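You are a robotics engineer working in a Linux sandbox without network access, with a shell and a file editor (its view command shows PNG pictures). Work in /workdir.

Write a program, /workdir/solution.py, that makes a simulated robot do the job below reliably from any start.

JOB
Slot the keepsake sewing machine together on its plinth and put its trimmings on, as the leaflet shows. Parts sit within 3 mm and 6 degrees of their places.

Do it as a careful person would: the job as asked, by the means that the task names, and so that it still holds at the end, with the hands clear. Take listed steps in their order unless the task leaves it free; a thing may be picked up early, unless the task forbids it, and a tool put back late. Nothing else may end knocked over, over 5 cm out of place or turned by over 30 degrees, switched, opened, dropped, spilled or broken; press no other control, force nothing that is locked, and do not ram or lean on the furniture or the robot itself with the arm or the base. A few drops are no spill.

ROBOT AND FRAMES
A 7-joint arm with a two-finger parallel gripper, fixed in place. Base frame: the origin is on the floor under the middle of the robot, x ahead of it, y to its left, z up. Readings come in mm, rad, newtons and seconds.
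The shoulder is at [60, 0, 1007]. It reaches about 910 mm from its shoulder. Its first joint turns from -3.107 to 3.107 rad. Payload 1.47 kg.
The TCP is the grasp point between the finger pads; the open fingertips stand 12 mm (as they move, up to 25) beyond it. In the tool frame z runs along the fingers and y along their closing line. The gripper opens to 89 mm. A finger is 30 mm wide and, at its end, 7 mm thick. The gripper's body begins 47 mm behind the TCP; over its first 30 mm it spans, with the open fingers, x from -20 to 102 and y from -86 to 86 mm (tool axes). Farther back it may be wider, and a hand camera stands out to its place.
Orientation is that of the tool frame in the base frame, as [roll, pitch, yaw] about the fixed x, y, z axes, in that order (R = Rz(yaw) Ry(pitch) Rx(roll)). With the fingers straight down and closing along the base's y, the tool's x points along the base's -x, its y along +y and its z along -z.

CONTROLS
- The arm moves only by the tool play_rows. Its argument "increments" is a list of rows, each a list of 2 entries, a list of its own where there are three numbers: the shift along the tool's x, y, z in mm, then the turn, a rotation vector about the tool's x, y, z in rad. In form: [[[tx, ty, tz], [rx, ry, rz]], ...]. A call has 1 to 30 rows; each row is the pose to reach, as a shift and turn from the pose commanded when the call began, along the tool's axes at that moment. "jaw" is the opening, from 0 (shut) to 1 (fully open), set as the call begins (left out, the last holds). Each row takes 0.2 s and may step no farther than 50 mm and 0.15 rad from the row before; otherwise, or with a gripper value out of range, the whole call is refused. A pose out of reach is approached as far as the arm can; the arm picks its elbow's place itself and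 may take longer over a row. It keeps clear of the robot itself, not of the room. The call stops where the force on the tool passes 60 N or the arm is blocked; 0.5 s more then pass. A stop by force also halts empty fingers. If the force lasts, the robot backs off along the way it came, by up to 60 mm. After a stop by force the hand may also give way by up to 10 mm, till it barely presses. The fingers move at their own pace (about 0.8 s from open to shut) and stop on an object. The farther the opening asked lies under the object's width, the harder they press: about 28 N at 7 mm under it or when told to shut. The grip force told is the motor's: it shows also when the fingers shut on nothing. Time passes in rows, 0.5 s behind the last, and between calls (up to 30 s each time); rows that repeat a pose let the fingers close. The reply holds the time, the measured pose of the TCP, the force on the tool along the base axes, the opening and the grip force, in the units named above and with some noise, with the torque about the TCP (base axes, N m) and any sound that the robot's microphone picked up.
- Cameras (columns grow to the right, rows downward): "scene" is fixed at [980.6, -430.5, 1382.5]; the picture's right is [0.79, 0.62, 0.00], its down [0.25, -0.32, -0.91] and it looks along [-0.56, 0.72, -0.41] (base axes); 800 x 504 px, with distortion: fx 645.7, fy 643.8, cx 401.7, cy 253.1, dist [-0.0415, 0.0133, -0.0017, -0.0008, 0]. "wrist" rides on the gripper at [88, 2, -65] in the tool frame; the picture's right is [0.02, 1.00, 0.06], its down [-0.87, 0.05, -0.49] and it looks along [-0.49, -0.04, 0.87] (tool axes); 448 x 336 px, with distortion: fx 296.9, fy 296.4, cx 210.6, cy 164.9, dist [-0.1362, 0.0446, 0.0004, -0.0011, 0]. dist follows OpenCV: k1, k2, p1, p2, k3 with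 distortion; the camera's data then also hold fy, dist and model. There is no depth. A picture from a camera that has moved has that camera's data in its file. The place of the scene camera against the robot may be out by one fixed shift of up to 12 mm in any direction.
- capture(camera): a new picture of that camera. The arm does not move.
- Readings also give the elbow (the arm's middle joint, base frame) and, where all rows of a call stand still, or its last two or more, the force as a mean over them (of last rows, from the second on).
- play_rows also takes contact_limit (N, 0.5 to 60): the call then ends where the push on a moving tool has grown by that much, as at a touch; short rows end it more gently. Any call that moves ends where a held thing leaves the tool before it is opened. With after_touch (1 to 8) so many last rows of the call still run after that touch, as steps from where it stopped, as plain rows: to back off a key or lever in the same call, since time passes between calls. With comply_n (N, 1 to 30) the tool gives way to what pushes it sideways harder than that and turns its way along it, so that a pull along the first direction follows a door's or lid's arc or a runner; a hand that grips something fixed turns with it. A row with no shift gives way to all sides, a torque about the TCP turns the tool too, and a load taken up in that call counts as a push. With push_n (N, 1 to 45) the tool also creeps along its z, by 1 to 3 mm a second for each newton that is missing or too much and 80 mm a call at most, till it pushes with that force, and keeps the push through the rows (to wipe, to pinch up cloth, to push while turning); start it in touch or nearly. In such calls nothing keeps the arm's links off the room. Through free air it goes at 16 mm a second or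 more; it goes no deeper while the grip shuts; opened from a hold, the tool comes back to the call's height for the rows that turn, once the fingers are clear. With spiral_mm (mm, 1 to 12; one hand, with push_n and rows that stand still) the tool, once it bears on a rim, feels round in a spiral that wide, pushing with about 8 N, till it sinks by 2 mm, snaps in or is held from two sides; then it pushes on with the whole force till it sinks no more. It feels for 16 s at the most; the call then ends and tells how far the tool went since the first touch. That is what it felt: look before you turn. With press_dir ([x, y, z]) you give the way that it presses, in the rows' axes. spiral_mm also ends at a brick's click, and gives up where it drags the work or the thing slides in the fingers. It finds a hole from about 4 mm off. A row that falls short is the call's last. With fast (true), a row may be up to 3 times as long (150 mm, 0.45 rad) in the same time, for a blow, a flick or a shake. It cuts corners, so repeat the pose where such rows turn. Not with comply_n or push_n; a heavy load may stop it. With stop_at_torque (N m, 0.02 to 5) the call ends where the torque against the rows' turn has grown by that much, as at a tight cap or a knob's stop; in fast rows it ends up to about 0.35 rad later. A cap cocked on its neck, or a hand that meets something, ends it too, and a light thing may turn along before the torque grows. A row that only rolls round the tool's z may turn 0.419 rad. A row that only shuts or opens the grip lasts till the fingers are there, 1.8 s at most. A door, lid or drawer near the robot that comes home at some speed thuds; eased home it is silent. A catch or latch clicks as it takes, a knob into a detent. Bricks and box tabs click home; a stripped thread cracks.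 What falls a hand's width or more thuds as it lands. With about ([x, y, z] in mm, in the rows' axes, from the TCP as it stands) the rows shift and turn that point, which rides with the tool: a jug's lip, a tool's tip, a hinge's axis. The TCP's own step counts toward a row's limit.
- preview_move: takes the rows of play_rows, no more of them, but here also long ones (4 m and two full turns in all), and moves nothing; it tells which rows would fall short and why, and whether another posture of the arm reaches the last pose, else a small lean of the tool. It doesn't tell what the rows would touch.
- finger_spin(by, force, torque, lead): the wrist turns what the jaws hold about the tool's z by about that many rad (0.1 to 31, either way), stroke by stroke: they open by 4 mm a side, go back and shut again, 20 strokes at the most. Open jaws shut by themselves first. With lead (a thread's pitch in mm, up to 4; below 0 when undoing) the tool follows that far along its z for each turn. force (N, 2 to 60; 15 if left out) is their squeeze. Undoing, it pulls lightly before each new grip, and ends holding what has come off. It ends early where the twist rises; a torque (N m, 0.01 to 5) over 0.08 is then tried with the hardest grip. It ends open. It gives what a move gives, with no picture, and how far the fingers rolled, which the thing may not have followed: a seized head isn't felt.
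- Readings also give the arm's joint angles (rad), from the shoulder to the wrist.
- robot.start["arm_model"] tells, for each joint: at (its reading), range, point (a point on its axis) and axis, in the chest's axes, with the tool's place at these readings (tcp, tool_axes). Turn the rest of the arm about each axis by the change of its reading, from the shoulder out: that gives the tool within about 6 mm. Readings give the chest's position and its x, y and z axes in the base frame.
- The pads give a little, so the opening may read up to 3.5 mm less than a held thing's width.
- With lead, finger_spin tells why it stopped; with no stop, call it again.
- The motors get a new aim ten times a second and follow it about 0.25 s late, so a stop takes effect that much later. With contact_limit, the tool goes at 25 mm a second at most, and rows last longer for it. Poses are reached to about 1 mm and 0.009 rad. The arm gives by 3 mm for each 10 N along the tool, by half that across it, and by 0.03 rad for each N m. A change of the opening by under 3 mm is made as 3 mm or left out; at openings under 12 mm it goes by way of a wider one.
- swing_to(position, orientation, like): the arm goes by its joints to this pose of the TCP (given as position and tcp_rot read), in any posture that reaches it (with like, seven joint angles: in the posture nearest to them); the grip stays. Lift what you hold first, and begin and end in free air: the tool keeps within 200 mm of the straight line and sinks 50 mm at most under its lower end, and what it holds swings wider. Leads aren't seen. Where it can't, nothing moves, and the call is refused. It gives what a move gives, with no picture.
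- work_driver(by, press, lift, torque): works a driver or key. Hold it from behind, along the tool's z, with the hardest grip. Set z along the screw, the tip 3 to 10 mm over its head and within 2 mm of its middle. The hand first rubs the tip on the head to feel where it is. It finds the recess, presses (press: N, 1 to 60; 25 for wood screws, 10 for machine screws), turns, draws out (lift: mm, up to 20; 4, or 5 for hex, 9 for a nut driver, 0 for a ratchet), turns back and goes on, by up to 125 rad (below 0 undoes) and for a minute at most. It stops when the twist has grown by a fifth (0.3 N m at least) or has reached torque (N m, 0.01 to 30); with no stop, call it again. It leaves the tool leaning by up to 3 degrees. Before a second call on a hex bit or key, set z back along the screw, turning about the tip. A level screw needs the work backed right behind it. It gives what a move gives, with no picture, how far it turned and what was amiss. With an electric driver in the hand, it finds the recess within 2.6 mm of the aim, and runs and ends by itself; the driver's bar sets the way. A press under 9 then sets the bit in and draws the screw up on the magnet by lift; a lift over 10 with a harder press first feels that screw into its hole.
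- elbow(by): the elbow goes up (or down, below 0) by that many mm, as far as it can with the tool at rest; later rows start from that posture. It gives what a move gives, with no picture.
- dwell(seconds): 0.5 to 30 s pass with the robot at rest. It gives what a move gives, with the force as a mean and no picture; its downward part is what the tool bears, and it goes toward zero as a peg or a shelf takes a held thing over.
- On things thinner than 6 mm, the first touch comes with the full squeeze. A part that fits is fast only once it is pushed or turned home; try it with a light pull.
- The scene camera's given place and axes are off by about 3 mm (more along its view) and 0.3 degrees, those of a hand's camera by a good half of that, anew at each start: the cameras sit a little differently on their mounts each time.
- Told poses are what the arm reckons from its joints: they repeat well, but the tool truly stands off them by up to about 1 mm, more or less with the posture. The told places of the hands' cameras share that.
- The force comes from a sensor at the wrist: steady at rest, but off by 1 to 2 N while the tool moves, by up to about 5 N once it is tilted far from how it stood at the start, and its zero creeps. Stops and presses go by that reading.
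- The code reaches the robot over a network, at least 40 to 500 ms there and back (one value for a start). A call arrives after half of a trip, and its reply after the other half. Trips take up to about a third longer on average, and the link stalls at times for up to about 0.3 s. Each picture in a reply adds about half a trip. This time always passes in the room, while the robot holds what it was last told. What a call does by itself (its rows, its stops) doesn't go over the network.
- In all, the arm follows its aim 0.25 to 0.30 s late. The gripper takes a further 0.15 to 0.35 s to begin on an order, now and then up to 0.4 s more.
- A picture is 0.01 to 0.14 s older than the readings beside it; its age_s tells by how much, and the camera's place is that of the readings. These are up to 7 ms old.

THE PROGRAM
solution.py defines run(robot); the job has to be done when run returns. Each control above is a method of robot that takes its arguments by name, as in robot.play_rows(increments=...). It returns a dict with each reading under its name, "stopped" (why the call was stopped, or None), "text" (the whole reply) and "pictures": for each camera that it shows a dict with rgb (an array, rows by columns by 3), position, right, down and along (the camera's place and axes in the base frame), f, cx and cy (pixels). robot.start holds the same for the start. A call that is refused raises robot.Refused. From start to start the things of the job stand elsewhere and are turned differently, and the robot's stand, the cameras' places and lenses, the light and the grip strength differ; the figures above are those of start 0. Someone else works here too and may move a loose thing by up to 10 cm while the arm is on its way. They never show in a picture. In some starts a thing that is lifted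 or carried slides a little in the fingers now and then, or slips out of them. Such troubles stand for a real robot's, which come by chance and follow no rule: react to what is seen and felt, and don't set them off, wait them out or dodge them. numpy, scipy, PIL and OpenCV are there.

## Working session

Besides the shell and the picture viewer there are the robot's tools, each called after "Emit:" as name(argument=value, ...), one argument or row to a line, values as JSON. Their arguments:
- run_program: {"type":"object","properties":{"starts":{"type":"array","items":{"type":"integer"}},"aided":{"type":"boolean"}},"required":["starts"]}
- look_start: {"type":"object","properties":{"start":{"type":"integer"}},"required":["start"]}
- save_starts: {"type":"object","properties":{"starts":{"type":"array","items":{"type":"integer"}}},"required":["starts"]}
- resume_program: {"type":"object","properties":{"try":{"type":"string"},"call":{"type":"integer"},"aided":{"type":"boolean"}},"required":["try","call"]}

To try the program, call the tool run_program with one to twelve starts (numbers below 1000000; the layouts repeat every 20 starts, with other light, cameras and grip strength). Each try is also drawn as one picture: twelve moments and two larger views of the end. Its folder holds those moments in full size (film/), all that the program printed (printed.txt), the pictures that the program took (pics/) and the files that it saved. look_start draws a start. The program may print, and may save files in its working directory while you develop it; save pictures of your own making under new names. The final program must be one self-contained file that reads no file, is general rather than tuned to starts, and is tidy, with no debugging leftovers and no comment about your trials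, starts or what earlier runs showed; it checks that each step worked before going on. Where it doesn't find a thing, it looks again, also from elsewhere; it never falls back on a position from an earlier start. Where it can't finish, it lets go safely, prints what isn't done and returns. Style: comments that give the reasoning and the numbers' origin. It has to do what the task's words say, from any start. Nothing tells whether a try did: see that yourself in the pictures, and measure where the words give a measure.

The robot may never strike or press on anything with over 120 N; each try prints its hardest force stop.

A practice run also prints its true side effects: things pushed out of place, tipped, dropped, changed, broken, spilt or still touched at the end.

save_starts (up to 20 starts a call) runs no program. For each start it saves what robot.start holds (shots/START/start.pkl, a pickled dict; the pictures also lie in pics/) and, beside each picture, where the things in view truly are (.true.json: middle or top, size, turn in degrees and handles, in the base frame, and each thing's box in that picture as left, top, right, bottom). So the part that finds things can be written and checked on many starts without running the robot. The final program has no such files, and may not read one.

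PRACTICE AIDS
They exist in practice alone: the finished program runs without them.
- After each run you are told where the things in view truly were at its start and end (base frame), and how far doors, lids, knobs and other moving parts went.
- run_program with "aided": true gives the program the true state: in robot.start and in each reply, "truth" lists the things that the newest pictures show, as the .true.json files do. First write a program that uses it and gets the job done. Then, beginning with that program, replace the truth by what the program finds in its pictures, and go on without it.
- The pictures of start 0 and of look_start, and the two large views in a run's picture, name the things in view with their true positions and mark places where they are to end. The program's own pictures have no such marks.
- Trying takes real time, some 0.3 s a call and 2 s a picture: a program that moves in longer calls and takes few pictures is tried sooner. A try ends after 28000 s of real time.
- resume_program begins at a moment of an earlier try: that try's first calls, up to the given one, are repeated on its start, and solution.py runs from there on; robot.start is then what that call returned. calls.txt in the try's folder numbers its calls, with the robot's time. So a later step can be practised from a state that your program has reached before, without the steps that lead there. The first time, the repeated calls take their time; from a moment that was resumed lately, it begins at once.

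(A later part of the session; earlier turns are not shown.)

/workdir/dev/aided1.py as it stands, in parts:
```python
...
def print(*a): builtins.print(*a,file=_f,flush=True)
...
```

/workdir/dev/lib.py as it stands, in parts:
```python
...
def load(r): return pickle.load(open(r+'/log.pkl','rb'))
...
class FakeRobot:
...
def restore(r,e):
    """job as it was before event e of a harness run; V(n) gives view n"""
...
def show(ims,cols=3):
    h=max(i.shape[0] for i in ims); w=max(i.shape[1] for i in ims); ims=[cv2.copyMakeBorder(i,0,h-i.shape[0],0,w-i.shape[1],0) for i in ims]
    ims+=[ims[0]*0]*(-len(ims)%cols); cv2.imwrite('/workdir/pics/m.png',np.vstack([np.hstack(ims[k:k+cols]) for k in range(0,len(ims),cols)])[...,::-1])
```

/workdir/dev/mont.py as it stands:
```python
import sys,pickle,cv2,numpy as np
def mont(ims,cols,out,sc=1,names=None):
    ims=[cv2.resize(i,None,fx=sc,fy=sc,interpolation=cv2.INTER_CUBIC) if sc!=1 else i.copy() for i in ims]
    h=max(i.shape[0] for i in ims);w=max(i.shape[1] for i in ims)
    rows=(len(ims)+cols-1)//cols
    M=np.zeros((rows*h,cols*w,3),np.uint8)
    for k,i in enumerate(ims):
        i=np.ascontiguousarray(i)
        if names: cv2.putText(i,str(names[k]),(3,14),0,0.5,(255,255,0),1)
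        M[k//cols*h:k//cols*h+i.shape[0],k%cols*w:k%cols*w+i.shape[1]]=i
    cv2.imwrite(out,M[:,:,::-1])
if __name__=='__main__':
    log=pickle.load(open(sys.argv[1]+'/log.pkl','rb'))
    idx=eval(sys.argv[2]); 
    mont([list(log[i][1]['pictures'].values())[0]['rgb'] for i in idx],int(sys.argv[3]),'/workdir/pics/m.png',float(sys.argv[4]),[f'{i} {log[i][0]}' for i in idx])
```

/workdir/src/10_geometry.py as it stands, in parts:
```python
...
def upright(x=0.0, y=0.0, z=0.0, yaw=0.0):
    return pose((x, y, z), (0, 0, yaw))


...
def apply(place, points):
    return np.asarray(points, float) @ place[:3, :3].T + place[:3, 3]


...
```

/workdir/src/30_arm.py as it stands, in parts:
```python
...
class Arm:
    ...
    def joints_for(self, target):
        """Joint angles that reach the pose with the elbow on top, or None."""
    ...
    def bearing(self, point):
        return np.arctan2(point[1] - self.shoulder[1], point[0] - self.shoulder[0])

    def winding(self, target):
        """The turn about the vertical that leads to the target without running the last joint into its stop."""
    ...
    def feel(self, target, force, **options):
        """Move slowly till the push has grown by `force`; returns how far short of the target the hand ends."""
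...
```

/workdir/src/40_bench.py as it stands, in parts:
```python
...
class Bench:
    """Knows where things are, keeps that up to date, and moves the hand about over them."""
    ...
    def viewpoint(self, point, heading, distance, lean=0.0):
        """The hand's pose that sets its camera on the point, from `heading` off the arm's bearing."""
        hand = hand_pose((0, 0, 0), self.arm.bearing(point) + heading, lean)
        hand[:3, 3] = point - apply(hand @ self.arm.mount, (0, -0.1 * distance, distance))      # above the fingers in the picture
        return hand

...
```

```bash
cd /workdir/runs; for s in 13 14; do grep XX 013_start$s/dbg.txt | sed 's/XX //; s/stopped in row/r/; s/the force on the tool changed.*/F/; s/plinth//; s/  */ /g' | cut -c1-120 | head -36; done; grep -A4 XX 013_start3/dbg.txt | grep -E "XX|^ {10}" | sed 's/XX //; s/plinth//; s/  */ /g' | tr '\n' ' ' | sed 's/M3/\nM3/g' | cut -c1-210 | head -50
```

```text
M1 side (1.2, 0) end [ 1.7 -0.2 8.1] 2s [ 1.4 1.4 -0.1] r 8: F
M1 side (0, 1.2) end [1.1 0.4 9.2] 2s [ 1. 0.8 -0.1] r 7: F
M1 side (-2, 0) end [-2. -0.5 -0.1] 3s [-2.2 -1.4 -0.2] None
M1 side (0, -2) end [ 1.2 -1.8 10.3] 2s [ 1.4 1.4 -0.1] r 6: F
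M1 side (3, 0) end [ 4.5 -0.3 10.5] 2s [0.9 0.5 0. ] r 7: F
M1 side (0, 3) end [ 0.7 2.2 10.3] 2s [ 0. 0.3 -0. ] r 7: F
M1 head plate (1.2, 0) end [ 0.6 -0.6 -0.2] 4s [-0. 0.1 -0. ] None
M1 head plate (0, 1.2) end [-0.7 0.3 -0.1] 4s [-0. 0. 0.] None
M1 head plate (-2, 0) end [-2. -0.5 0.1] 4s [ 0.3 -0. -0. ] None
M1 head plate (0, -2) end [-1.1 -2.9 11.6] 4s [ 0.2 0.3 -0. ] r 14: F
M1 head plate (3, 0) end [ 2.4 -0.1 13.4] 3s [ 0.3 0.3 -0. ] r 13: F
M1 head plate (0, 3) end [-0.5 1.8 11.4] 4s [ 0.4 0.3 -0. ] r 14: F
M1 hand wheel (1.2, 0) end [ 1.1 -0.2 -0. ] 4s [-0. 0. 0.] None
M1 hand wheel (0, 1.2) end [0. 0.4 0.3] 4s [-0.5 -0.2 0. ] None
M1 hand wheel (-2, 0) end [-1.8 -3.7 17.4] 4s [0.2 0. 0. ] r 14: F
M1 hand wheel (0, -2) end [-0.3 -2.8 -0. ] 4s [ 0.1 0.2 -0.1] None
M1 hand wheel (3, 0) end [ 2.2 -3.6 17.4] 4s [ 0. -0.2 0. ] r 14: F
M1 hand wheel (0, 3) end [-0.1 2.3 -0.2] 4s [-2.7 -2.4 0.1] None
M1 spool deck (1.2, 0) end [ 0.6 -1.8 5.5] 2s [0.4 0.5 0. ] r 6: F
M1 spool deck (0, 1.2) end [-0.2 1.4 0.2] 2s [-1.3 -1. 0.2] None
M1 spool deck (-2, 0) end [-1.9 -0.7 6.1] 2s [ 0.6 0.5 -0.1] r 6: F
M1 spool deck (0, -2) end [ 0.2 -2. -0.1] 2s [ 1.2 1. -0.2] None
M1 spool deck (3, 0) end [ 2.6 -1. 5.8] 2s [0.2 0.2 0. ] r 6: F
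M1 spool deck (0, 3) end [-0.9 2.3 5. ] 2s [ 0.3 0.2 -0. ] r 6: F
M1 yellow spool (1.2, 0) end [ 1.3 -0.5 0.1] 3s [0.3 0. 0.1] None
M1 yellow spool (0, 1.2) end [0.3 1. 0. ] 3s [-0.4 -0.1 0. ] None
M1 yellow spool (-2, 0) end [-1.9 -1.4 17.8] 2s [ 0.6 0.2 -0. ] r 7: F
M1 yellow spool (0, -2) end [-0.1 -2.1 -0.3] 3s [0.4 0.2 0. ] None
M1 yellow spool (3, 0) end [ 3. -1.4 17. ] 2s [ 0.2 -0. -0. ] r 8: F
M1 yellow spool (0, 3) end [ 0.3 1. 18.1] 2s [0.4 1.3 0. ] r 8: F
M2 side (1.2, 0) end [ 1.3 -0.5 -0.2] 2s [-0.4 -1. -0.1] [ 1.3 -0.5 -0.2]
M2 side (0, 1.2) end [-2.4 5.1 -5.3] 20s [ 5.3 -2.7 0.5] [-0.6 0.9 9.4] 
M2 side (-2, 0) end [-3.4 0.1 0.7] 5s [-0.4 3.6 0. ] [-1.7 0.4 10.7] 3: it sank and bears again, or is h
M2 side (0, -2) end [-1.4 -1.4 0.3] 6s [-1.2 1.4 0.1] [ 0.1 -1.4 11.1] 3: it sank and bears again, or is h
M2 side (3, 0) end [ 2.5 -4.5 -4.6] 20s [-6.4 -2.8 -0.9] [2.2 0.6 9. ] 
M2 side (0, 3) end [ 0.4 -4. -0.6] 10s [-3.8 0.2 -0.3] [-0.3 2.8 11. ] 3: it sank and bears again, or is h
M2 head plate (1.2, 0) end [1.3 0.1 0.2] 4s [-0. -0.4 0.1] [1.3 0.1 0.2]
M2 head plate (0, 1.2) end [-0.2 0.5 -0.4] 4s [-0. 0.5 -0.1] [-0.2 0.5 -0.4]
M2 head plate (-2, 0) end [-1.5 0.2 -0.4] 4s [ 0.2 -0.3 0. ] [-1.5 0.2 -0.4]
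M2 head plate (0, -2) end [ 0.5 -1.5 12.2] 20s [-0.1 -3.2 -0.6] [ 0.8 -2. 11.8] 
M2 head plate (3, 0) end [ 4.8 2. 13.3] 20s [-0.4 -0.7 -1. ] [ 3.2 0.5 13.2] 
M2 head plate (0, 3) end [ 2.2 -2.7 -2.1] 11s [ 0.5 -3.4 0.4] [0.4 3. 9.4] 3: it sank and bears again, or is h
M2 hand wheel (1.2, 0) end [ 2. 0.3 -0.1] 4s [-0. -0.2 0.1] [ 2. 0.3 -0.1]
M2 hand wheel (0, 1.2) end [0.8 1.3 0.1] 4s [-0. 0.6 0.1] [0.8 1.3 0.1]
M2 hand wheel (-2, 0) end [ 0. 3.4 -0.4] 11s [ 0. 2.6 -0.1] [-1.7 0.3 17.2] 3: it sank and bears again, or is h
M2 hand wheel (0, -2) end [ 0.1 -1.5 -0.2] 4s [-0. -0.1 -0.1] [ 0.1 -1.5 -0.2]
M2 hand wheel (3, 0) end [ 2.3 0.7 15.7] 20s [ 0. -0.5 0.5] [ 3.5 -0.1 16.9] 
M2 hand wheel (0, 3) end [ 1.8 2. -1.5] 8s [0.3 1.2 0.1] [-0.1 2.9 8.5] 3: it sank and bears again, or is h
M2 spool deck (1.2, 0) end [1.5 0.5 0. ] 2s [ 0.3 -0.2 0. ] [1.5 0.5 0. ]
M2 spool deck (0, 1.2) end [ 1.4 1.1 -2. ] 19s [ 0.9 -0.4 -0.1] [0.2 0.8 2.9] 
M2 spool deck (-2, 0) end [-0.8 -0.3 6.8] 19s [ 1. 1.6 -0.2] [-1.7 -0.2 6.8] 
M2 spool deck (0, -2) end [-0.1 -0.9 0.8] 19s [-1.6 -1.6 0.5] [ 0.1 -1.4 5. ] 
M2 spool deck (3, 0) end [5.6 0.4 6.7] 19s [ 3.8 3.9 -0.1] [ 3.7 -0.1 6.8] 
M2 spool deck (0, 3) end [0.7 3.7 6.2] 19s [0. 0. 0.] [-0.3 3.5 6.5] 
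M2 yellow spool (1.2, 0) end [ 8.7 -0.5 0.5] 15s [-0.4 1.9 0.1] [ 1. 0.2 16.6] 3: it sank and bears again, or is h
M2 yellow spool (0, 1.2) end [3.6 0.6 3.4] 8s [ 0.6 -0.8 -0.1] [ 0.2 2.1 17.6] 3: it sank and bears again, or is h
M2 yellow spool (-2, 0) end [ 1.1 -1.5 2.9] 7s [-0.3 -2.7 -0.1] [-2.2 0.4 17.3] 3: it sank and bears again, or is h
M2 yellow spool (0, -2) end [-1.1 2.2 3.4] 8s [0.2 0.9 0.1] [ 0. -1.3 17.7] 3: it sank and bears again, or is h
M2 yellow spool (3, 0) end [ 3.4 2. 16.2] 19s [ 0.3 2.3 -0. ] [ 3.3 0.8 17.3] 
M2 yellow spool (0, 3) end [ 0.2 4.3 15.7] 19s [-0. 4.7 0.3] [ 0.4 3.8 16.7] 

M3 side (1.2, 0) end [ 0.5 2.6 10.1] 13s [-1.4 1.4 0.1] [ 1.1 0.3 10.2]   [ 1. 0.5 10.2] [-0.4 0.5 2.7]   [0.8 1.6 9.9] [ 1.1 -0.3 8.7]   [0.6 1.8 9.9] [1.2 0.8 6.4]   [0.6 2.1 9.9] [-1.7 0.3 8.3]  
M3 side (0, 1.2) end [-1.2 4.5 10.5] 13s [-0.2 -0.4 -0. ] [ 0.2 1.5 10.5]   [-0.1 1.9 10.5] [ 0.6 -0.3 5.4]   [-0.2 2.1 10.4] [-0.9 -0.3 5.7]   [-0.3 2.9 10.7] [-0.7 -0.2 6.9]   [-1. 3.4 10.4] [-0.7 0.3 8.1]  
M3 side (-2, 0) end [-0.7 -2.2 0.5] 13s [-0.3 -2.4 0.3] [-1.9 -0.3 9.2]   [-1.6 0.1 9.3] [ 0.6 -1.6 4.1]   [-1.9 0.5 9.2] [ 0.3 -2.7 7.1]   [-1.9 0.4 9.1] [ 0.6 -2.3 8.3]   [-0.4 -0.3 8.1] [ 0.8 -0.9 6.2]  
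M3 side (0, -2) end [-0.8 -1.5 0.2] 9s [-0.3 -2.1 -0.1] [ 0.1 -2.2 10.1]   [-0.4 -1.2 9.1] [-0.2 0.7 2.8]   [-0.7 -0.9 8.8] [-1.1 -0.1 4.8]   [-1.4 -0.6 8. ] [-1.5 -0.3 6.3]   [-0.6 -2. 2.1] [ 0.4 -0.3 -0.3]  
M3 side (3, 0) end [ 3. 2.2 10.3] 13s [-1.5 1.6 0.1] [ 3. -0.1 10.2]   [ 2.9 0.7 10.3] [ 1.2 -1.1 4.9]   [ 2.9 1.2 10.3] [ 1. -0.5 5.7]   [ 3. 1.5 10.2] [-0.2 -1.2 10.6]   [ 3. 1.4 10.2] [-0.7 1.2 6.5]  
M3 side (0, 3) end [-0.7 4.5 10.3] 13s [-0.1 -0.2 0. ] [-0.5 3.3 10.6]   [-0.1 3.4 10.8] [-0.4 -0.9 4.6]   [-0.5 3.5 10.6] [-0.5 -0.8 5.5]   [-0.6 3.9 10.6] [ 0.3 -1.1 7.3]   [-0.2 4.3 10.3] [-0.4 -0.2 7.8]  
M3 head plate (1.2, 0) end [ 2.2 -0.1 0.6] 4s [ 0.1 0.2 -0.1] [ 2.2 -0.1 0.6] 
M3 head plate (0, 1.2) end [ 0.2 0.3 -0.1] 3s [-0.1 0.2 -0. ] [ 0.2 0.3 -0.1] 
M3 head plate (-2, 0) end [-1. -0.2 -0.3] 4s [-0.2 -0. -0. ] [-1. -0.2 -0.3] 
M3 head plate (0, -2) end [ 0.2 -2. -0.5] 3s [ 1.1 -1. 0.1] [ 0.2 -2. -0.5] 
M3 head plate (3, 0) end [ 5.3 0.5 12.6] 14s [ 0.1 -0. 0. ] [ 3.3 0.3 12.5]   [ 3.9 0.4 12.5] [-0.1 -0.1 3.2]   [ 3.9 0.6 12.5] [-0.2 -0.2 5.7]   [ 5. 0.4 12.6] [-0.1 0.1 8.5]   [ 4.9 0.3 12.6] [-0.3 0.3 8.3]  
M3 head plate (0, 3) end [ 2.6 3.5 10.4] 14s [ 0.1 0.2 -0. ] [ 0.9 3.3 10.5]   [ 1.4 3.2 10.5] [-0.2 1.1 4.5]   [ 1.6 3.5 10.6] [-0.1 -0. 6. ]   [ 2.2 3.8 10.5] [-0.1 -0. 7.2]   [ 2.3 3.7 10.5] [-0.1 0.6 8.6]  
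M3 hand wheel (1.2, 0) end [ 3.7 -1.1 15.7] 14s [ 0.1 -0.4 -0. ] [ 2.1 -0.2 16. ]   [ 1.5 -0.3 15.9] [ 0.2 -0.3 3.3]   [ 2.5 -0.6 15.7] [ 0. -0.3 5.8]   [ 3.4 -0.9 15.8] [ 0.1 -0.4 8.5]   [ 3.4 -0.9 15.8] [ 0.1
M3 hand wheel (0, 1.2) end [ 0.5 0. -0.1] 4s [-0.1 0.2 -0.1] [ 0.5 0. -0.1] 
M3 hand wheel (-2, 0) end [ 1.1 -1.6 16.4] 14s [ 0.5 -0.7 -0. ] [-2.2 0. 16.6]   [-1.4 -0.2 16.4] [-0.1 -0.3 3.1]   [-0.9 -0.4 16.4] [ 0. -0.4 5.6]   [-0.3 -0.5 16.3] [ 0.2 -0.6 8.3]   [ 0.4 -0.7 16.3] [ 0.1 -0
M3 hand wheel (0, -2) end [ 1.5 -5.2 8.4] 14s [-0.3 0.5 0.1] [ 0.3 -2.5 9.6]   [ 0.8 -2.7 9.5] [-0.2 -0.6 3.1]   [ 0.8 -3. 9.2] [-0.3 -0.7 5.7]   [ 1.2 -2.8 9.1] [-0.4 -1.4 8.3]   [ 1.5 -3.4 9.2] [-0.4 -1. 8.4]
M3 hand wheel (3, 0) end [ 5.2 -0.2 16.4] 14s [0.1 0.2 0.1] [ 3.8 -0.1 16.8]   [ 4.3 -0.2 16.7] [ 0.2 -0.1 4. ]   [ 4.7 -0.4 16.7] [ 0. -0.1 5.5]   [ 4.6 -0.5 16.7] [0.2 0.1 6.8]   [ 5.7 -0.1 16.5] [-0.5 -0.8 8
M3 hand wheel (0, 3) end [0.5 2.2 0. ] 9s [-1.3 1.5 0. ] [0.7 2.1 9.7]   [0.4 2.4 9.7] [-0. -0.9 2.8]   [-0.1 1.8 4.1] [-0. -1.1 0.6]   [0.1 2.1 2.3] [0.1 0.1 0.2]   [0.5 2.2 0. ] [0.1 0.2 2.1] 
M3 spool deck (1.2, 0) end [1.6 0. 0.2] 2s [-0.5 0.1 -0. ] [1.6 0. 0.2] 
M3 spool deck (0, 1.2) end [-0.1 0.7 0.6] 4s [-0.3 0.5 0.1] [0.8 0.8 4.2]   [0.8 1. 4.1] [-0.5 -1.3 2.8]   [-0.1 0.7 0.6] [-0. -1.2 1.2] 
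M3 spool deck (-2, 0) end [ 0. -0.3 5.5] 13s [ 0.3 -0. -0.1] [-1.6 -0.3 5.5]   [-1. -0.3 5.4] [-0.1 -0.3 3.1]   [-0.7 -0.2 5.7] [ 0. -0.4 6. ]   [-0.1 -0.3 5.6] [-0.1 0.4 8.5]   [ 0. -0.3 5.5] [-0.1 0.4 8.4]  
M3 spool deck (0, -2) end [-0.2 -0.8 0.1] 4s [ 0.1 -0.5 0. ] [ 0.3 -2. 3.5]   [-0.2 -1.8 1.8] [0.1 0.6 0.4]   [-0.2 -0.8 0.1] [0.1 1.3 2.8] 
M3 spool deck (3, 0) end [4.9 0.4 5.4] 13s [-0. 0.1 0. ] [ 2.9 -0. 5.6]   [ 3.7 -0.1 5.3] [-0.3 -0.2 2.9]   [ 4.7 -0. 5.5] [-0.3 -0.2 7.1]   [4.7 0. 5.5] [-0.5 -0.4 6.8]   [4.8 0.1 5.5] [-0.6 -0.3 8.1]  
M3 spool deck (0, 3) end [0. 1.4 0.1] 7s [-0.9 0.8 -0. ] [-0.3 1.9 4.9]   [0.5 1.9 4.7] [-0.3 -1.8 3. ]   [0.9 1.8 4.5] [-0.2 -1.1 5.9]   [1. 0.6 3.5] [-0.4 -2.5 6.5]   [0. 1.4 0.1] [ 0. -1.4 3.7] 
M3 yellow spool (1.2, 0) end [ 2.1 2.2 16.6] 13s [0. 0.2 0.1] [ 2.2 1. 16.8]   [ 1.9 0.7 16.7] [ 0. -0.1 3.1]   [ 2.2 1.8 16.7] [-0. -0.2 7. ]   [ 2.1 1.9 16.7] [-0.1 -0. 7.2]   [ 2.2 1.7 16.6] [-0.9 0.1 8.3]  
M3 yellow spool (0, 1.2) end [ 0.6 3.2 16.2] 13s [ 0.1 -0.1 -0. ] [ 0. 1.2 16.7]   [ 0.3 1.8 16.6] [-0.1 0.1 3. ]   [ 0.1 2.3 16.4] [ 0.1 -0.3 5.7]   [ 0.7 2.9 16.2] [-0.6 0.1 8.4]   [ 0.7 3. 16.2] [ 0.3 -0.1 8
M3 yellow spool (-2, 0) end [-0.9 1.4 16. ] 13s [ 0.1 -0.3 -0. ] [-1.8 1. 16.2]   [-1.7 0.7 16. ] [-0.3 -0.2 4.4]   [-1.5 0.8 16. ] [-0.1 -0.3 5.6]   [-1. 1.4 16.1] [-0.1 -0.4 7.1]   [-1. 1. 16.1] [-0.7 -0. 8.3
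M3 yellow spool (0, -2) end [ 0.1 -1.1 -0.5] 3s [ 0.1 -0.1 0. ] [ 0.1 -1.1 -0.5] 
M3 yellow spool (3, 0) end [ 3.2 1.9 16.3] 13s [-0.4 0.2 -0. ] [ 2.9 0.9 16.9]   [ 3.1 1.2 16.7] [ 0.1 -0.2 4.2]   [ 3.3 1.3 16.7] [-0.6 0.1 5.1]   [ 3.2 2.2 16.4] [ 0.2 -0.3 7.8]   [ 3.3 2.1 16.4] [-0.7 -0. 7.
M3 yellow spool (0, 3) end [ 0. 4. 16.5] 13s [-0.3 -0.4 -0.2] [-0.2 2.9 17. ]   [ 0.1 3.7 16.9] [ 0.1 -0.5 2.9]   [ 0.1 4.1 16.8] [-0.5 0. 5.6]   [ 0.2 4.1 16.7] [-0.3 -0.3 8. ]   [ 0.2 4.1 16.7] [-0.4 -0.2 8. 
M3 thimble (1.2, 0) end [0.8 0.2 0.4] 2s [ 0.2 -0.2 -0. ] [0.8 0.2 0.4] 
M3 thimble (0, 1.2) end [-0. 1.1 0.3] 2s [ 0.5 -0.2 0.2] [-0. 1.1 0.3] 
M3 thimble (-2, 0) end [-1.7 0.1 0. ] 2s [0.4 0.9 0.4] [-1.7 0.1 0. ] 
M3 thimble (0, -2) end [ 0.3 -3. -0. ] 2s [-1.2 0.9 -0.6] [ 0.3 -3. -0. ] 
M3 thimble (3, 0) end [3.7 0.3 0.3] 5s [-0.7 -2.2 -0.8] [ 3.4 -0.4 5.5]   [3.3 0.4 3.5] [-0.1 -0.4 -0.2]   [3.7 0.3 0.3] [ 0.1 -0. 0. ] 
M3 thimble (0, 3) end [ 0.5 3.6 -0.1] 2s [ 2. -2. 0.7] [ 0.5 3.6 -0.1] 
M3 pincushion (1.2, 0) end [1.6 0.2 1.2] 2s [-1.6 -0.1 0.5] [1.6 0.2 1.2] 
M3 pincushion (0, 1.2) end [0. 1. 1.] 2s [ 0.3 -0.5 0.3] [0. 1. 1.] 
M3 pincushion (-2, 0) end [-2.8 -0.5 8.5] 13s [-0.5 -0.2 0.2] [-2.8 0. 8.6]   [-2.8 -0.2 8.6] [1.3 1.3 3.9]   [-3. -0.3 8.6] [1.2 1.7 7.1]   [-2.7 -0.4 8.5] [0.5 1.5 8.4]   [-2.8 -0.5 8.5] [ 1.1 1.2 10. ]  
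M3 pincushion (0, -2) end [-0.2 -2.1 1. ] 6s [-1.1 1. -0.2] [-0.2 -1.9 7.2]   [-0. -1.6 5. ] [ 0.2 -0.3 0.3]   [-0.3 -1.6 2.1] [ 0.7 -0.2 0. ]   [-0.2 -2.1 1. ] [-0.3 0.8 3.3] 
M3 pincushion (3, 0) end [ 1.8 -0.9 8.7] 13s [ 0.3 0.2 -0.1] [ 2.4 -0.6 8.9]   [ 2.3 -0.6 8.9] [1.4 0.3 4. ]   [ 2. -1. 8.8] [1.1 2. 7.4]   [ 1.9 -1. 8.8] [0.9 0.6 8.2]   [ 1.9 -1. 8.8] [0.9 0.6 8.3]  
M3 pincushion (0, 3) end [-1. 2.5 8.5] 13s [-0.1 0.2 -0. ] [-0.6 2.8 8.7]   [-0.6 2.7 8.6] [0.4 0.8 5.5]   [-0.7 2.5 8.6] [0.6 1.6 7.2]   [-0.8 2.5 8.6] [0.2 0.1 8. ]   [-0.8 2.5 8.5] [0.4 0.2 8. ]  
M3 heart sign (1.2, 0) end [ 1.9 -0.3 1.1] 11s [-1.5 -1. 0. ] [ 1.5 -0.6 10.3]   [ 1.6 -0.4 8.9] [0.1 0.2 2.5]   [ 1.6 -0.3 8.7] [2. 0.8 7.3]   [ 1.9 -0.2 5. ] [ 0. 0. -0.2]   [ 2.1 -0.3 1.5] [-0.2 -0.2 -0.2]  
M3 heart sign (0, 1.2) end [-1.2 0.5 11.2] 13s [0. 0.1 0.1] [-0.6 0.6 11.4]   [-0.9 0.5 11.4] [1.1 0.4 4.3]   [-0.9 0.5 11.3] [ 1. -0.3 7.4]   [-1.1 0.5 11.3] [ 1.8 -0. 9.9]   [-1.1 0.5 11.3] [-0.1 -0.2 8.8]  
M3 heart sign (-2, 0) end [-3.4 -0.7 11.4] 13s [ 0.3 0. -0. ] [-3.1 -1. 11.5]   [-2.8 -0.6 11.5] [-0.1 -0.2 3.7]   [-2.9 -0.7 11.4] [1.3 0.4 7.9]   [-3.1 -0.7 11.4] [ 1.6 -0.5 9.8]   [-3.1 -0.8 11.4] [0.2 0.4 9
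M3 heart sign (0, -2) end [ 1.1 -0.6 9.1] 12s [-1.6 -0.8 0. ] [ 0.3 -2.2 11. ]   [ 0.2 -2.3 10.9] [2. 0.3 5. ]   [ 0.3 -2.3 10.8] [4. 0.9 9.7]   [ 0.6 -2.3 10.6] [ 1.9 -0.5 7.5]   [ 1.3 -1.9 9.9] [ 0.2 -0.6 6.5
M3 heart sign (3, 0) end [ 3.5 -0. 0.8] 10s [-2.2 -2.2 0. ] [ 2.3 -1. 8.5]   [ 2.2 -0.8 8.3] [0.1 0.7 3.8]   [ 2.2 -0.6 8.1] [2. 1.2 8.1]   [3.6 0.2 4. ] [ 0.2 -0.2 -0.2]   [3.6 0.3 1.7] [1.2 0.5 2.6]  
M3 heart sign (0, 3) end [-0.9 3.5 11.3] 13s [-0.1 0.1 0. ] [-0.6 3.7 11.5]   [-0.4 3.4 11.4] [0.3 0.2 5.8]   [-0.5 3.4 11.3] [1.1 0.5 8.1]   [-0.5 3.3 11.3] [0.5 0.4 8.1]   [-0.9 3.2 11.3] [ 1.6 0.9 10.9]  
```

```bash
cd /workdir
cd runs; F='track (parts|rest|head|spool|yel|pur|pinc|heart)|XX|^ {10}|track_machine|check_hold|feel'; cat 013_start9/dbg.txt | cut -c1-200; cut -c1-100 013_start9/calls.txt; echo; grep -A200 "== hand" 013_start4/dbg.txt | grep -Ev "$F|thimble" | cut -c1-150 | head -32; echo; grep -A400 "== thim" 013_start13/dbg.txt | grep -Ev "$F" | cut -c1-170 | head -40; echo;  grep -Ev "$F" 013_start14/dbg.txt | tail -8 | cut -c1-170
```

```text
     ! play_rows ["out of reach, approached as far as the arm can: row 14 (row 14: the arm would meet the robot's body; short by 33.0 mm and 0.052 rad)"] None z=1033
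  SETBACK the arm fell short
     ! elbow ['out of reach, approached as far as the arm can: row 1'] None z=1056
END t=10 real=5 built 0
1 5.2 s play_rows
2 8.8 s play_rows
3 9.9 s elbow

== hand wheel t=496 real=650 [ 1.   0.2 -0.2  2.   0.1  0.9 -0. ]
  [e80 p70] transfer hand wheel -> plinth cost 0.6 w4 open14 lean 0.00 room 4.0
  [e82 p72] track hand wheel True 0.41 err[ 0.2 -0.2 -0.5] t0/0
  [e81 p72] pick gap 3.6 (12s)
     ! play_rows [] stopped in row 5: the held thing left the tool; the commanded pose is now the measured one z=823
  SETBACK stopped in row 5: the held thing left the tool; the commanded pose is now the measured one
  [e86 p77] track hand wheel False 0.09 err[-8.9 23.3 24.7] t0/90
  [e93 p80] hunt hand wheel [0.38, 0.51, 0.51] err[ 0.4 -0.2 -1.2] t90/90 (54s)
  [e94 p80] transfer hand wheel -> plinth None
  [e95 p80] transfer hand wheel -> parts stand None
  [e96 p80] transfer hand wheel -> table cost 8.1 w49 open59 lean 0.00 room 2.2 (30s)
  [e98 p82] track hand wheel True 0.51 err[ 0.1  0.  -1.2] t90/90
  [e97 p82] pick gap 48.5 (26s)
  [e101 p87] track hand wheel True 0.53 err[ 0.5 -0.  -1.4] t90/90
  [e102 p87] transfer hand wheel -> plinth None
  [e103 p87] transfer hand wheel -> parts stand None
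  [e104 p87] transfer hand wheel -> table cost 8.1 w49 open59 lean 0.00 room 2.3 (29s)
  [e106 p89] track hand wheel True 0.52 err[ 0.9 -0.7 -1.4] t90/90
  [e105 p89] pick gap 48.5 (19s)
  [e109 p94] track hand wheel True 0.51 err[ 0.9  0.5 -1.4] t90/90
  [e110 p94] transfer hand wheel -> plinth None
  [e111 p94] transfer hand wheel -> parts stand None
  [e112 p94] transfer hand wheel -> table cost 8.0 w49 open59 lean 0.59 room 1.8 (27s)
  [e114 p96] track hand wheel True 0.48 err[ 0.8  1.7 -1.4] t90/90
  [e113 p96] pick gap 48.5 (19s)
  [e117 p101] track hand wheel True 0.54 err[ 0.3 -0.2 -1.4] t90/90
  [e118 p101] transfer hand wheel -> plinth None
  [e119 p101] transfer hand wheel -> parts stand None
  [e120 p101] transfer hand wheel -> table cost 8.1 w49 open59 lean 0.00 room 2.3 (29s)
  [e122 p103] track hand wheel True 0.54 err[ 0.2 -0.6 -1.4] t90/90
  [e121 p103] pick gap 48.5 (18s)
  [e125 p108] track hand wheel True 0.53 err[ 0.1 -0.  -1.4] t90/90

== thimble t=820 real=987 [ 0.4  0.   0.2  2.2 -0.   1.  -0.4]
  [e143 p127] transfer thimble -> plinth cost 0.6 w17 open27 lean 0.00 room 4.0
  [e145 p129] track thimble True 0.39 err[-0.6  1.4 -1.1] t0/0
  [e144 p129] pick gap 17.8 (10s)
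     ! play_rows [] stopped in row 11: the held thing left the tool; the commanded pose is now the measured one z=817
  SETBACK stopped in row 11: the held thing left the tool; the commanded pose is now the measured one
  [e151 p136] track thimble False 0.08 err[ -1.5   0.6 103.8] t0/0
     ! elbow ['out of reach, approached as far as the arm can: row 1'] None z=859
     ! elbow ['out of reach, approached as far as the arm can: row 1'] None z=857
  [e154 p145] hunt thimble [0.31, 0.21, 0.23] err[113.2  61.2  -6.2] t7/0 (49s)
  [e155 p145] transfer thimble -> plinth None (8s)
  [e156 p145] transfer thimble -> table None (16s)
  [e157 p145] transfer thimble -> table None (20s)
  [e158 p145] transfer thimble -> table None
  SETBACK no grip reaches the thimble
     ! elbow ['out of reach, approached as far as the arm can: row 1'] None z=1029
     ! elbow ['out of reach, approached as far as the arm can: row 1'] None z=1029
  [e162 p150] track thimble False 0.0 err[113.2  61.2  -6.2] t7/0
     ! elbow ['out of reach, approached as far as the arm can: row 1'] None z=965
     ! elbow ['out of reach, approached as far as the arm can: row 1'] None z=964
     ! elbow ['out of reach, approached as far as the arm can: row 1'] None z=964
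     ! elbow ['out of reach, approached as far as the arm can: row 1'] None z=880
     ! elbow ['out of reach, approached as far as the arm can: row 1'] None z=881
     ! elbow ['out of reach, approached as far as the arm can: row 1'] None z=880
  [e165 p156] hunt thimble [0.19, 0.24, 0.28] err[-410.8   79.7  -29.3] t55/0 (32s)
  [e166 p156] transfer thimble -> plinth None (8s)
  [e167 p156] transfer thimble -> table None (12s)
  [e168 p156] transfer thimble -> table None (14s)
  [e169 p156] transfer thimble -> table None (10s)
  SETBACK no grip reaches the thimble
     ! elbow ['out of reach, approached as far as the arm can: row 1'] None z=1029
  [e173 p161] track thimble False 0.16 err[-410.8   79.7  -29.3] t55/0
     ! elbow ['out of reach, approached as far as the arm can: row 1'] None z=851
     ! elbow ['out of reach, approached as far as the arm can: row 1'] None z=849
  [e176 p164] hunt thimble [0.32, 0.38, 0.38] err[-338.2  444.8   96.2] t91/0 (18s)
  [e177 p164] transfer thimble -> plinth cost 2.6 w17 open27 lean 0.95 room 4.0
     ! play_rows [] stopped in row 18: the arm was blocked (arm near the robot's body); the commanded pose is now the measured one z=882
  SETBACK stopped in row 18: the arm was blocked (arm near the robot's body); the commanded pose is now the measured one
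  [e182 p169] track thimble False 0.0 err[-338.2  444.8   96.2] t91/0
  SETBACK row 1 steps farther than a row can; nothing moved

  [e191 p175] transfer yellow spool -> table None (17s)
  [e192 p175] transfer yellow spool -> table None (20s)
  [e193 p175] transfer yellow spool -> table cost 8.6 w17 open23 lean 0.70 room 0.4 (17s)
     ! play_rows ['out of reach, approached as far as the arm can: row 3 (row 3: the arm is stretched; short by 11.0 mm and 0.157 rad)'] None z=897
  SETBACK the arm fell short
     ! play_rows ['out of reach, approached as far as the arm can: row 1 (row 1: the arm is stretched; short by 7.0 mm and 0.0 rad)'] None z=898
  SETBACK the arm fell short
END t=1237 real=1934 built 5
```

```bash
cd /workdir/dev; ls ../runs/013_start9/film | head -20; python - <<'E'
from lib import *
log=load('/workdir/runs/013_start9'); s=log[0][1]; print(s['position'],s['joint angles'],s['elbow'])
b=Bench(FakeRobot(s)); br=b.arm.bearing([168,496]); h=b.viewpoint(apply(upright(60,0,740,br+.65),(530,0,0)),2.0,400); print(h[:3,3],b.arm.joints_for(h),b.arm.winding(h))
for i in range(20):
    s=pickle.load(open(f'/workdir/shots/{i}/start.pkl','rb')); print(i,s['position'],np.round(s['joint angles'],1),end=' | ' if i%2==0 else '\n')
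fs=sorted(glob.glob('/workdir/runs/013_start9/film/*'))
show([cv2.resize(cv2.imread(fs[k])[...,::-1],None,fx=.8,fy=.8) for k in (0,6)],2)
E
```

```text
00_0s.png
01_0s.png
02_0s.png
03_5s.png
04_5s.png
05_5s.png
06_5s.png
07_5s.png
08_5s.png
09_10s.png
10_10s.png
11_10s.png
[282.4, 385.1, 1053.4] [1.019, -0.119, 0.024, 1.923, 0.003, 1.337, -2.098] [68.0, 16.1, 1303.9]
[-236.14  425.53 1029.69] [ 2.18  0.13  0.    1.7   0.    1.31 -1.83] 0.8657643845543941
0 [-46.4, 360.4, 1068.4] [ 1.9 -0.3  0.   2.1  0.   1.4 -1.3] | 1 [241.4, 361.6, 1042.7] [ 1.1 -0.3  0.   2.1 -0.   1.3 -2. ]
2 [362.4, 346.3, 971.6] [ 0.8 -0.   0.   2.1  0.   1.1 -2.3] | 3 [238.8, 412.0, 1003.2] [ 1.1 -0.1  0.   2.   0.   1.2 -2. ]
4 [117.5, 483.8, 980.9] [ 1.4  0.   0.   1.9  0.   1.2 -1.7] | 5 [445.9, 289.8, 1060.1] [ 0.6  0.   0.   1.8  0.   1.4 -2.5]
6 [446.3, 80.8, 1070.7] [ 1.5 -0.7 -1.   2.  -0.5  1.6 -2.5] | 7 [363.6, 145.1, 1079.2] [ 1.1 -0.6 -0.5  2.2 -0.3  1.5 -2.4]
8 [227.4, 300.2, 1011.1] [ 1.1 -0.5  0.   2.3  0.   1.2 -2.1] | 9 [282.4, 385.1, 1053.4] [ 1.  -0.1  0.   1.9  0.   1.3 -2.1]
10 [375.0, 160.3, 992.9] [ 1.  -0.5 -0.5  2.4 -0.2  1.2 -2.5] | 11 [362.7, 385.7, 1043.4] [ 0.9  0.   0.   1.8 -0.   1.3 -2.2]
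12 [160.0, 371.8, 1032.0] [ 1.3 -0.3 -0.   2.2 -0.   1.3 -1.8] | 13 [412.1, 173.1, 1012.7] [ 1.2 -0.4 -0.7  2.2 -0.3  1.3 -2.5]
14 [469.5, 254.4, 1084.7] [ 0.5  0.   0.1  1.7 -0.   1.4 -2.6] | 15 [79.5, 487.4, 1058.4] [ 1.5  0.   0.   1.7  0.   1.4 -1.6]
16 [413.7, 207.8, 1026.7] [ 0.9 -0.2 -0.4  2.1 -0.1  1.3 -2.5] | 17 [126.5, 446.6, 997.2] [ 1.4 -0.1  0.1  2.   0.   1.2 -1.7]
18 [162.4, 370.3, 1066.3] [ 1.3 -0.3  0.   2.1  0.   1.4 -1.8] | 19 [368.7, 132.1, 1060.7] [ 1.2 -0.6 -0.6  2.2 -0.3  1.5 -2.4]
```

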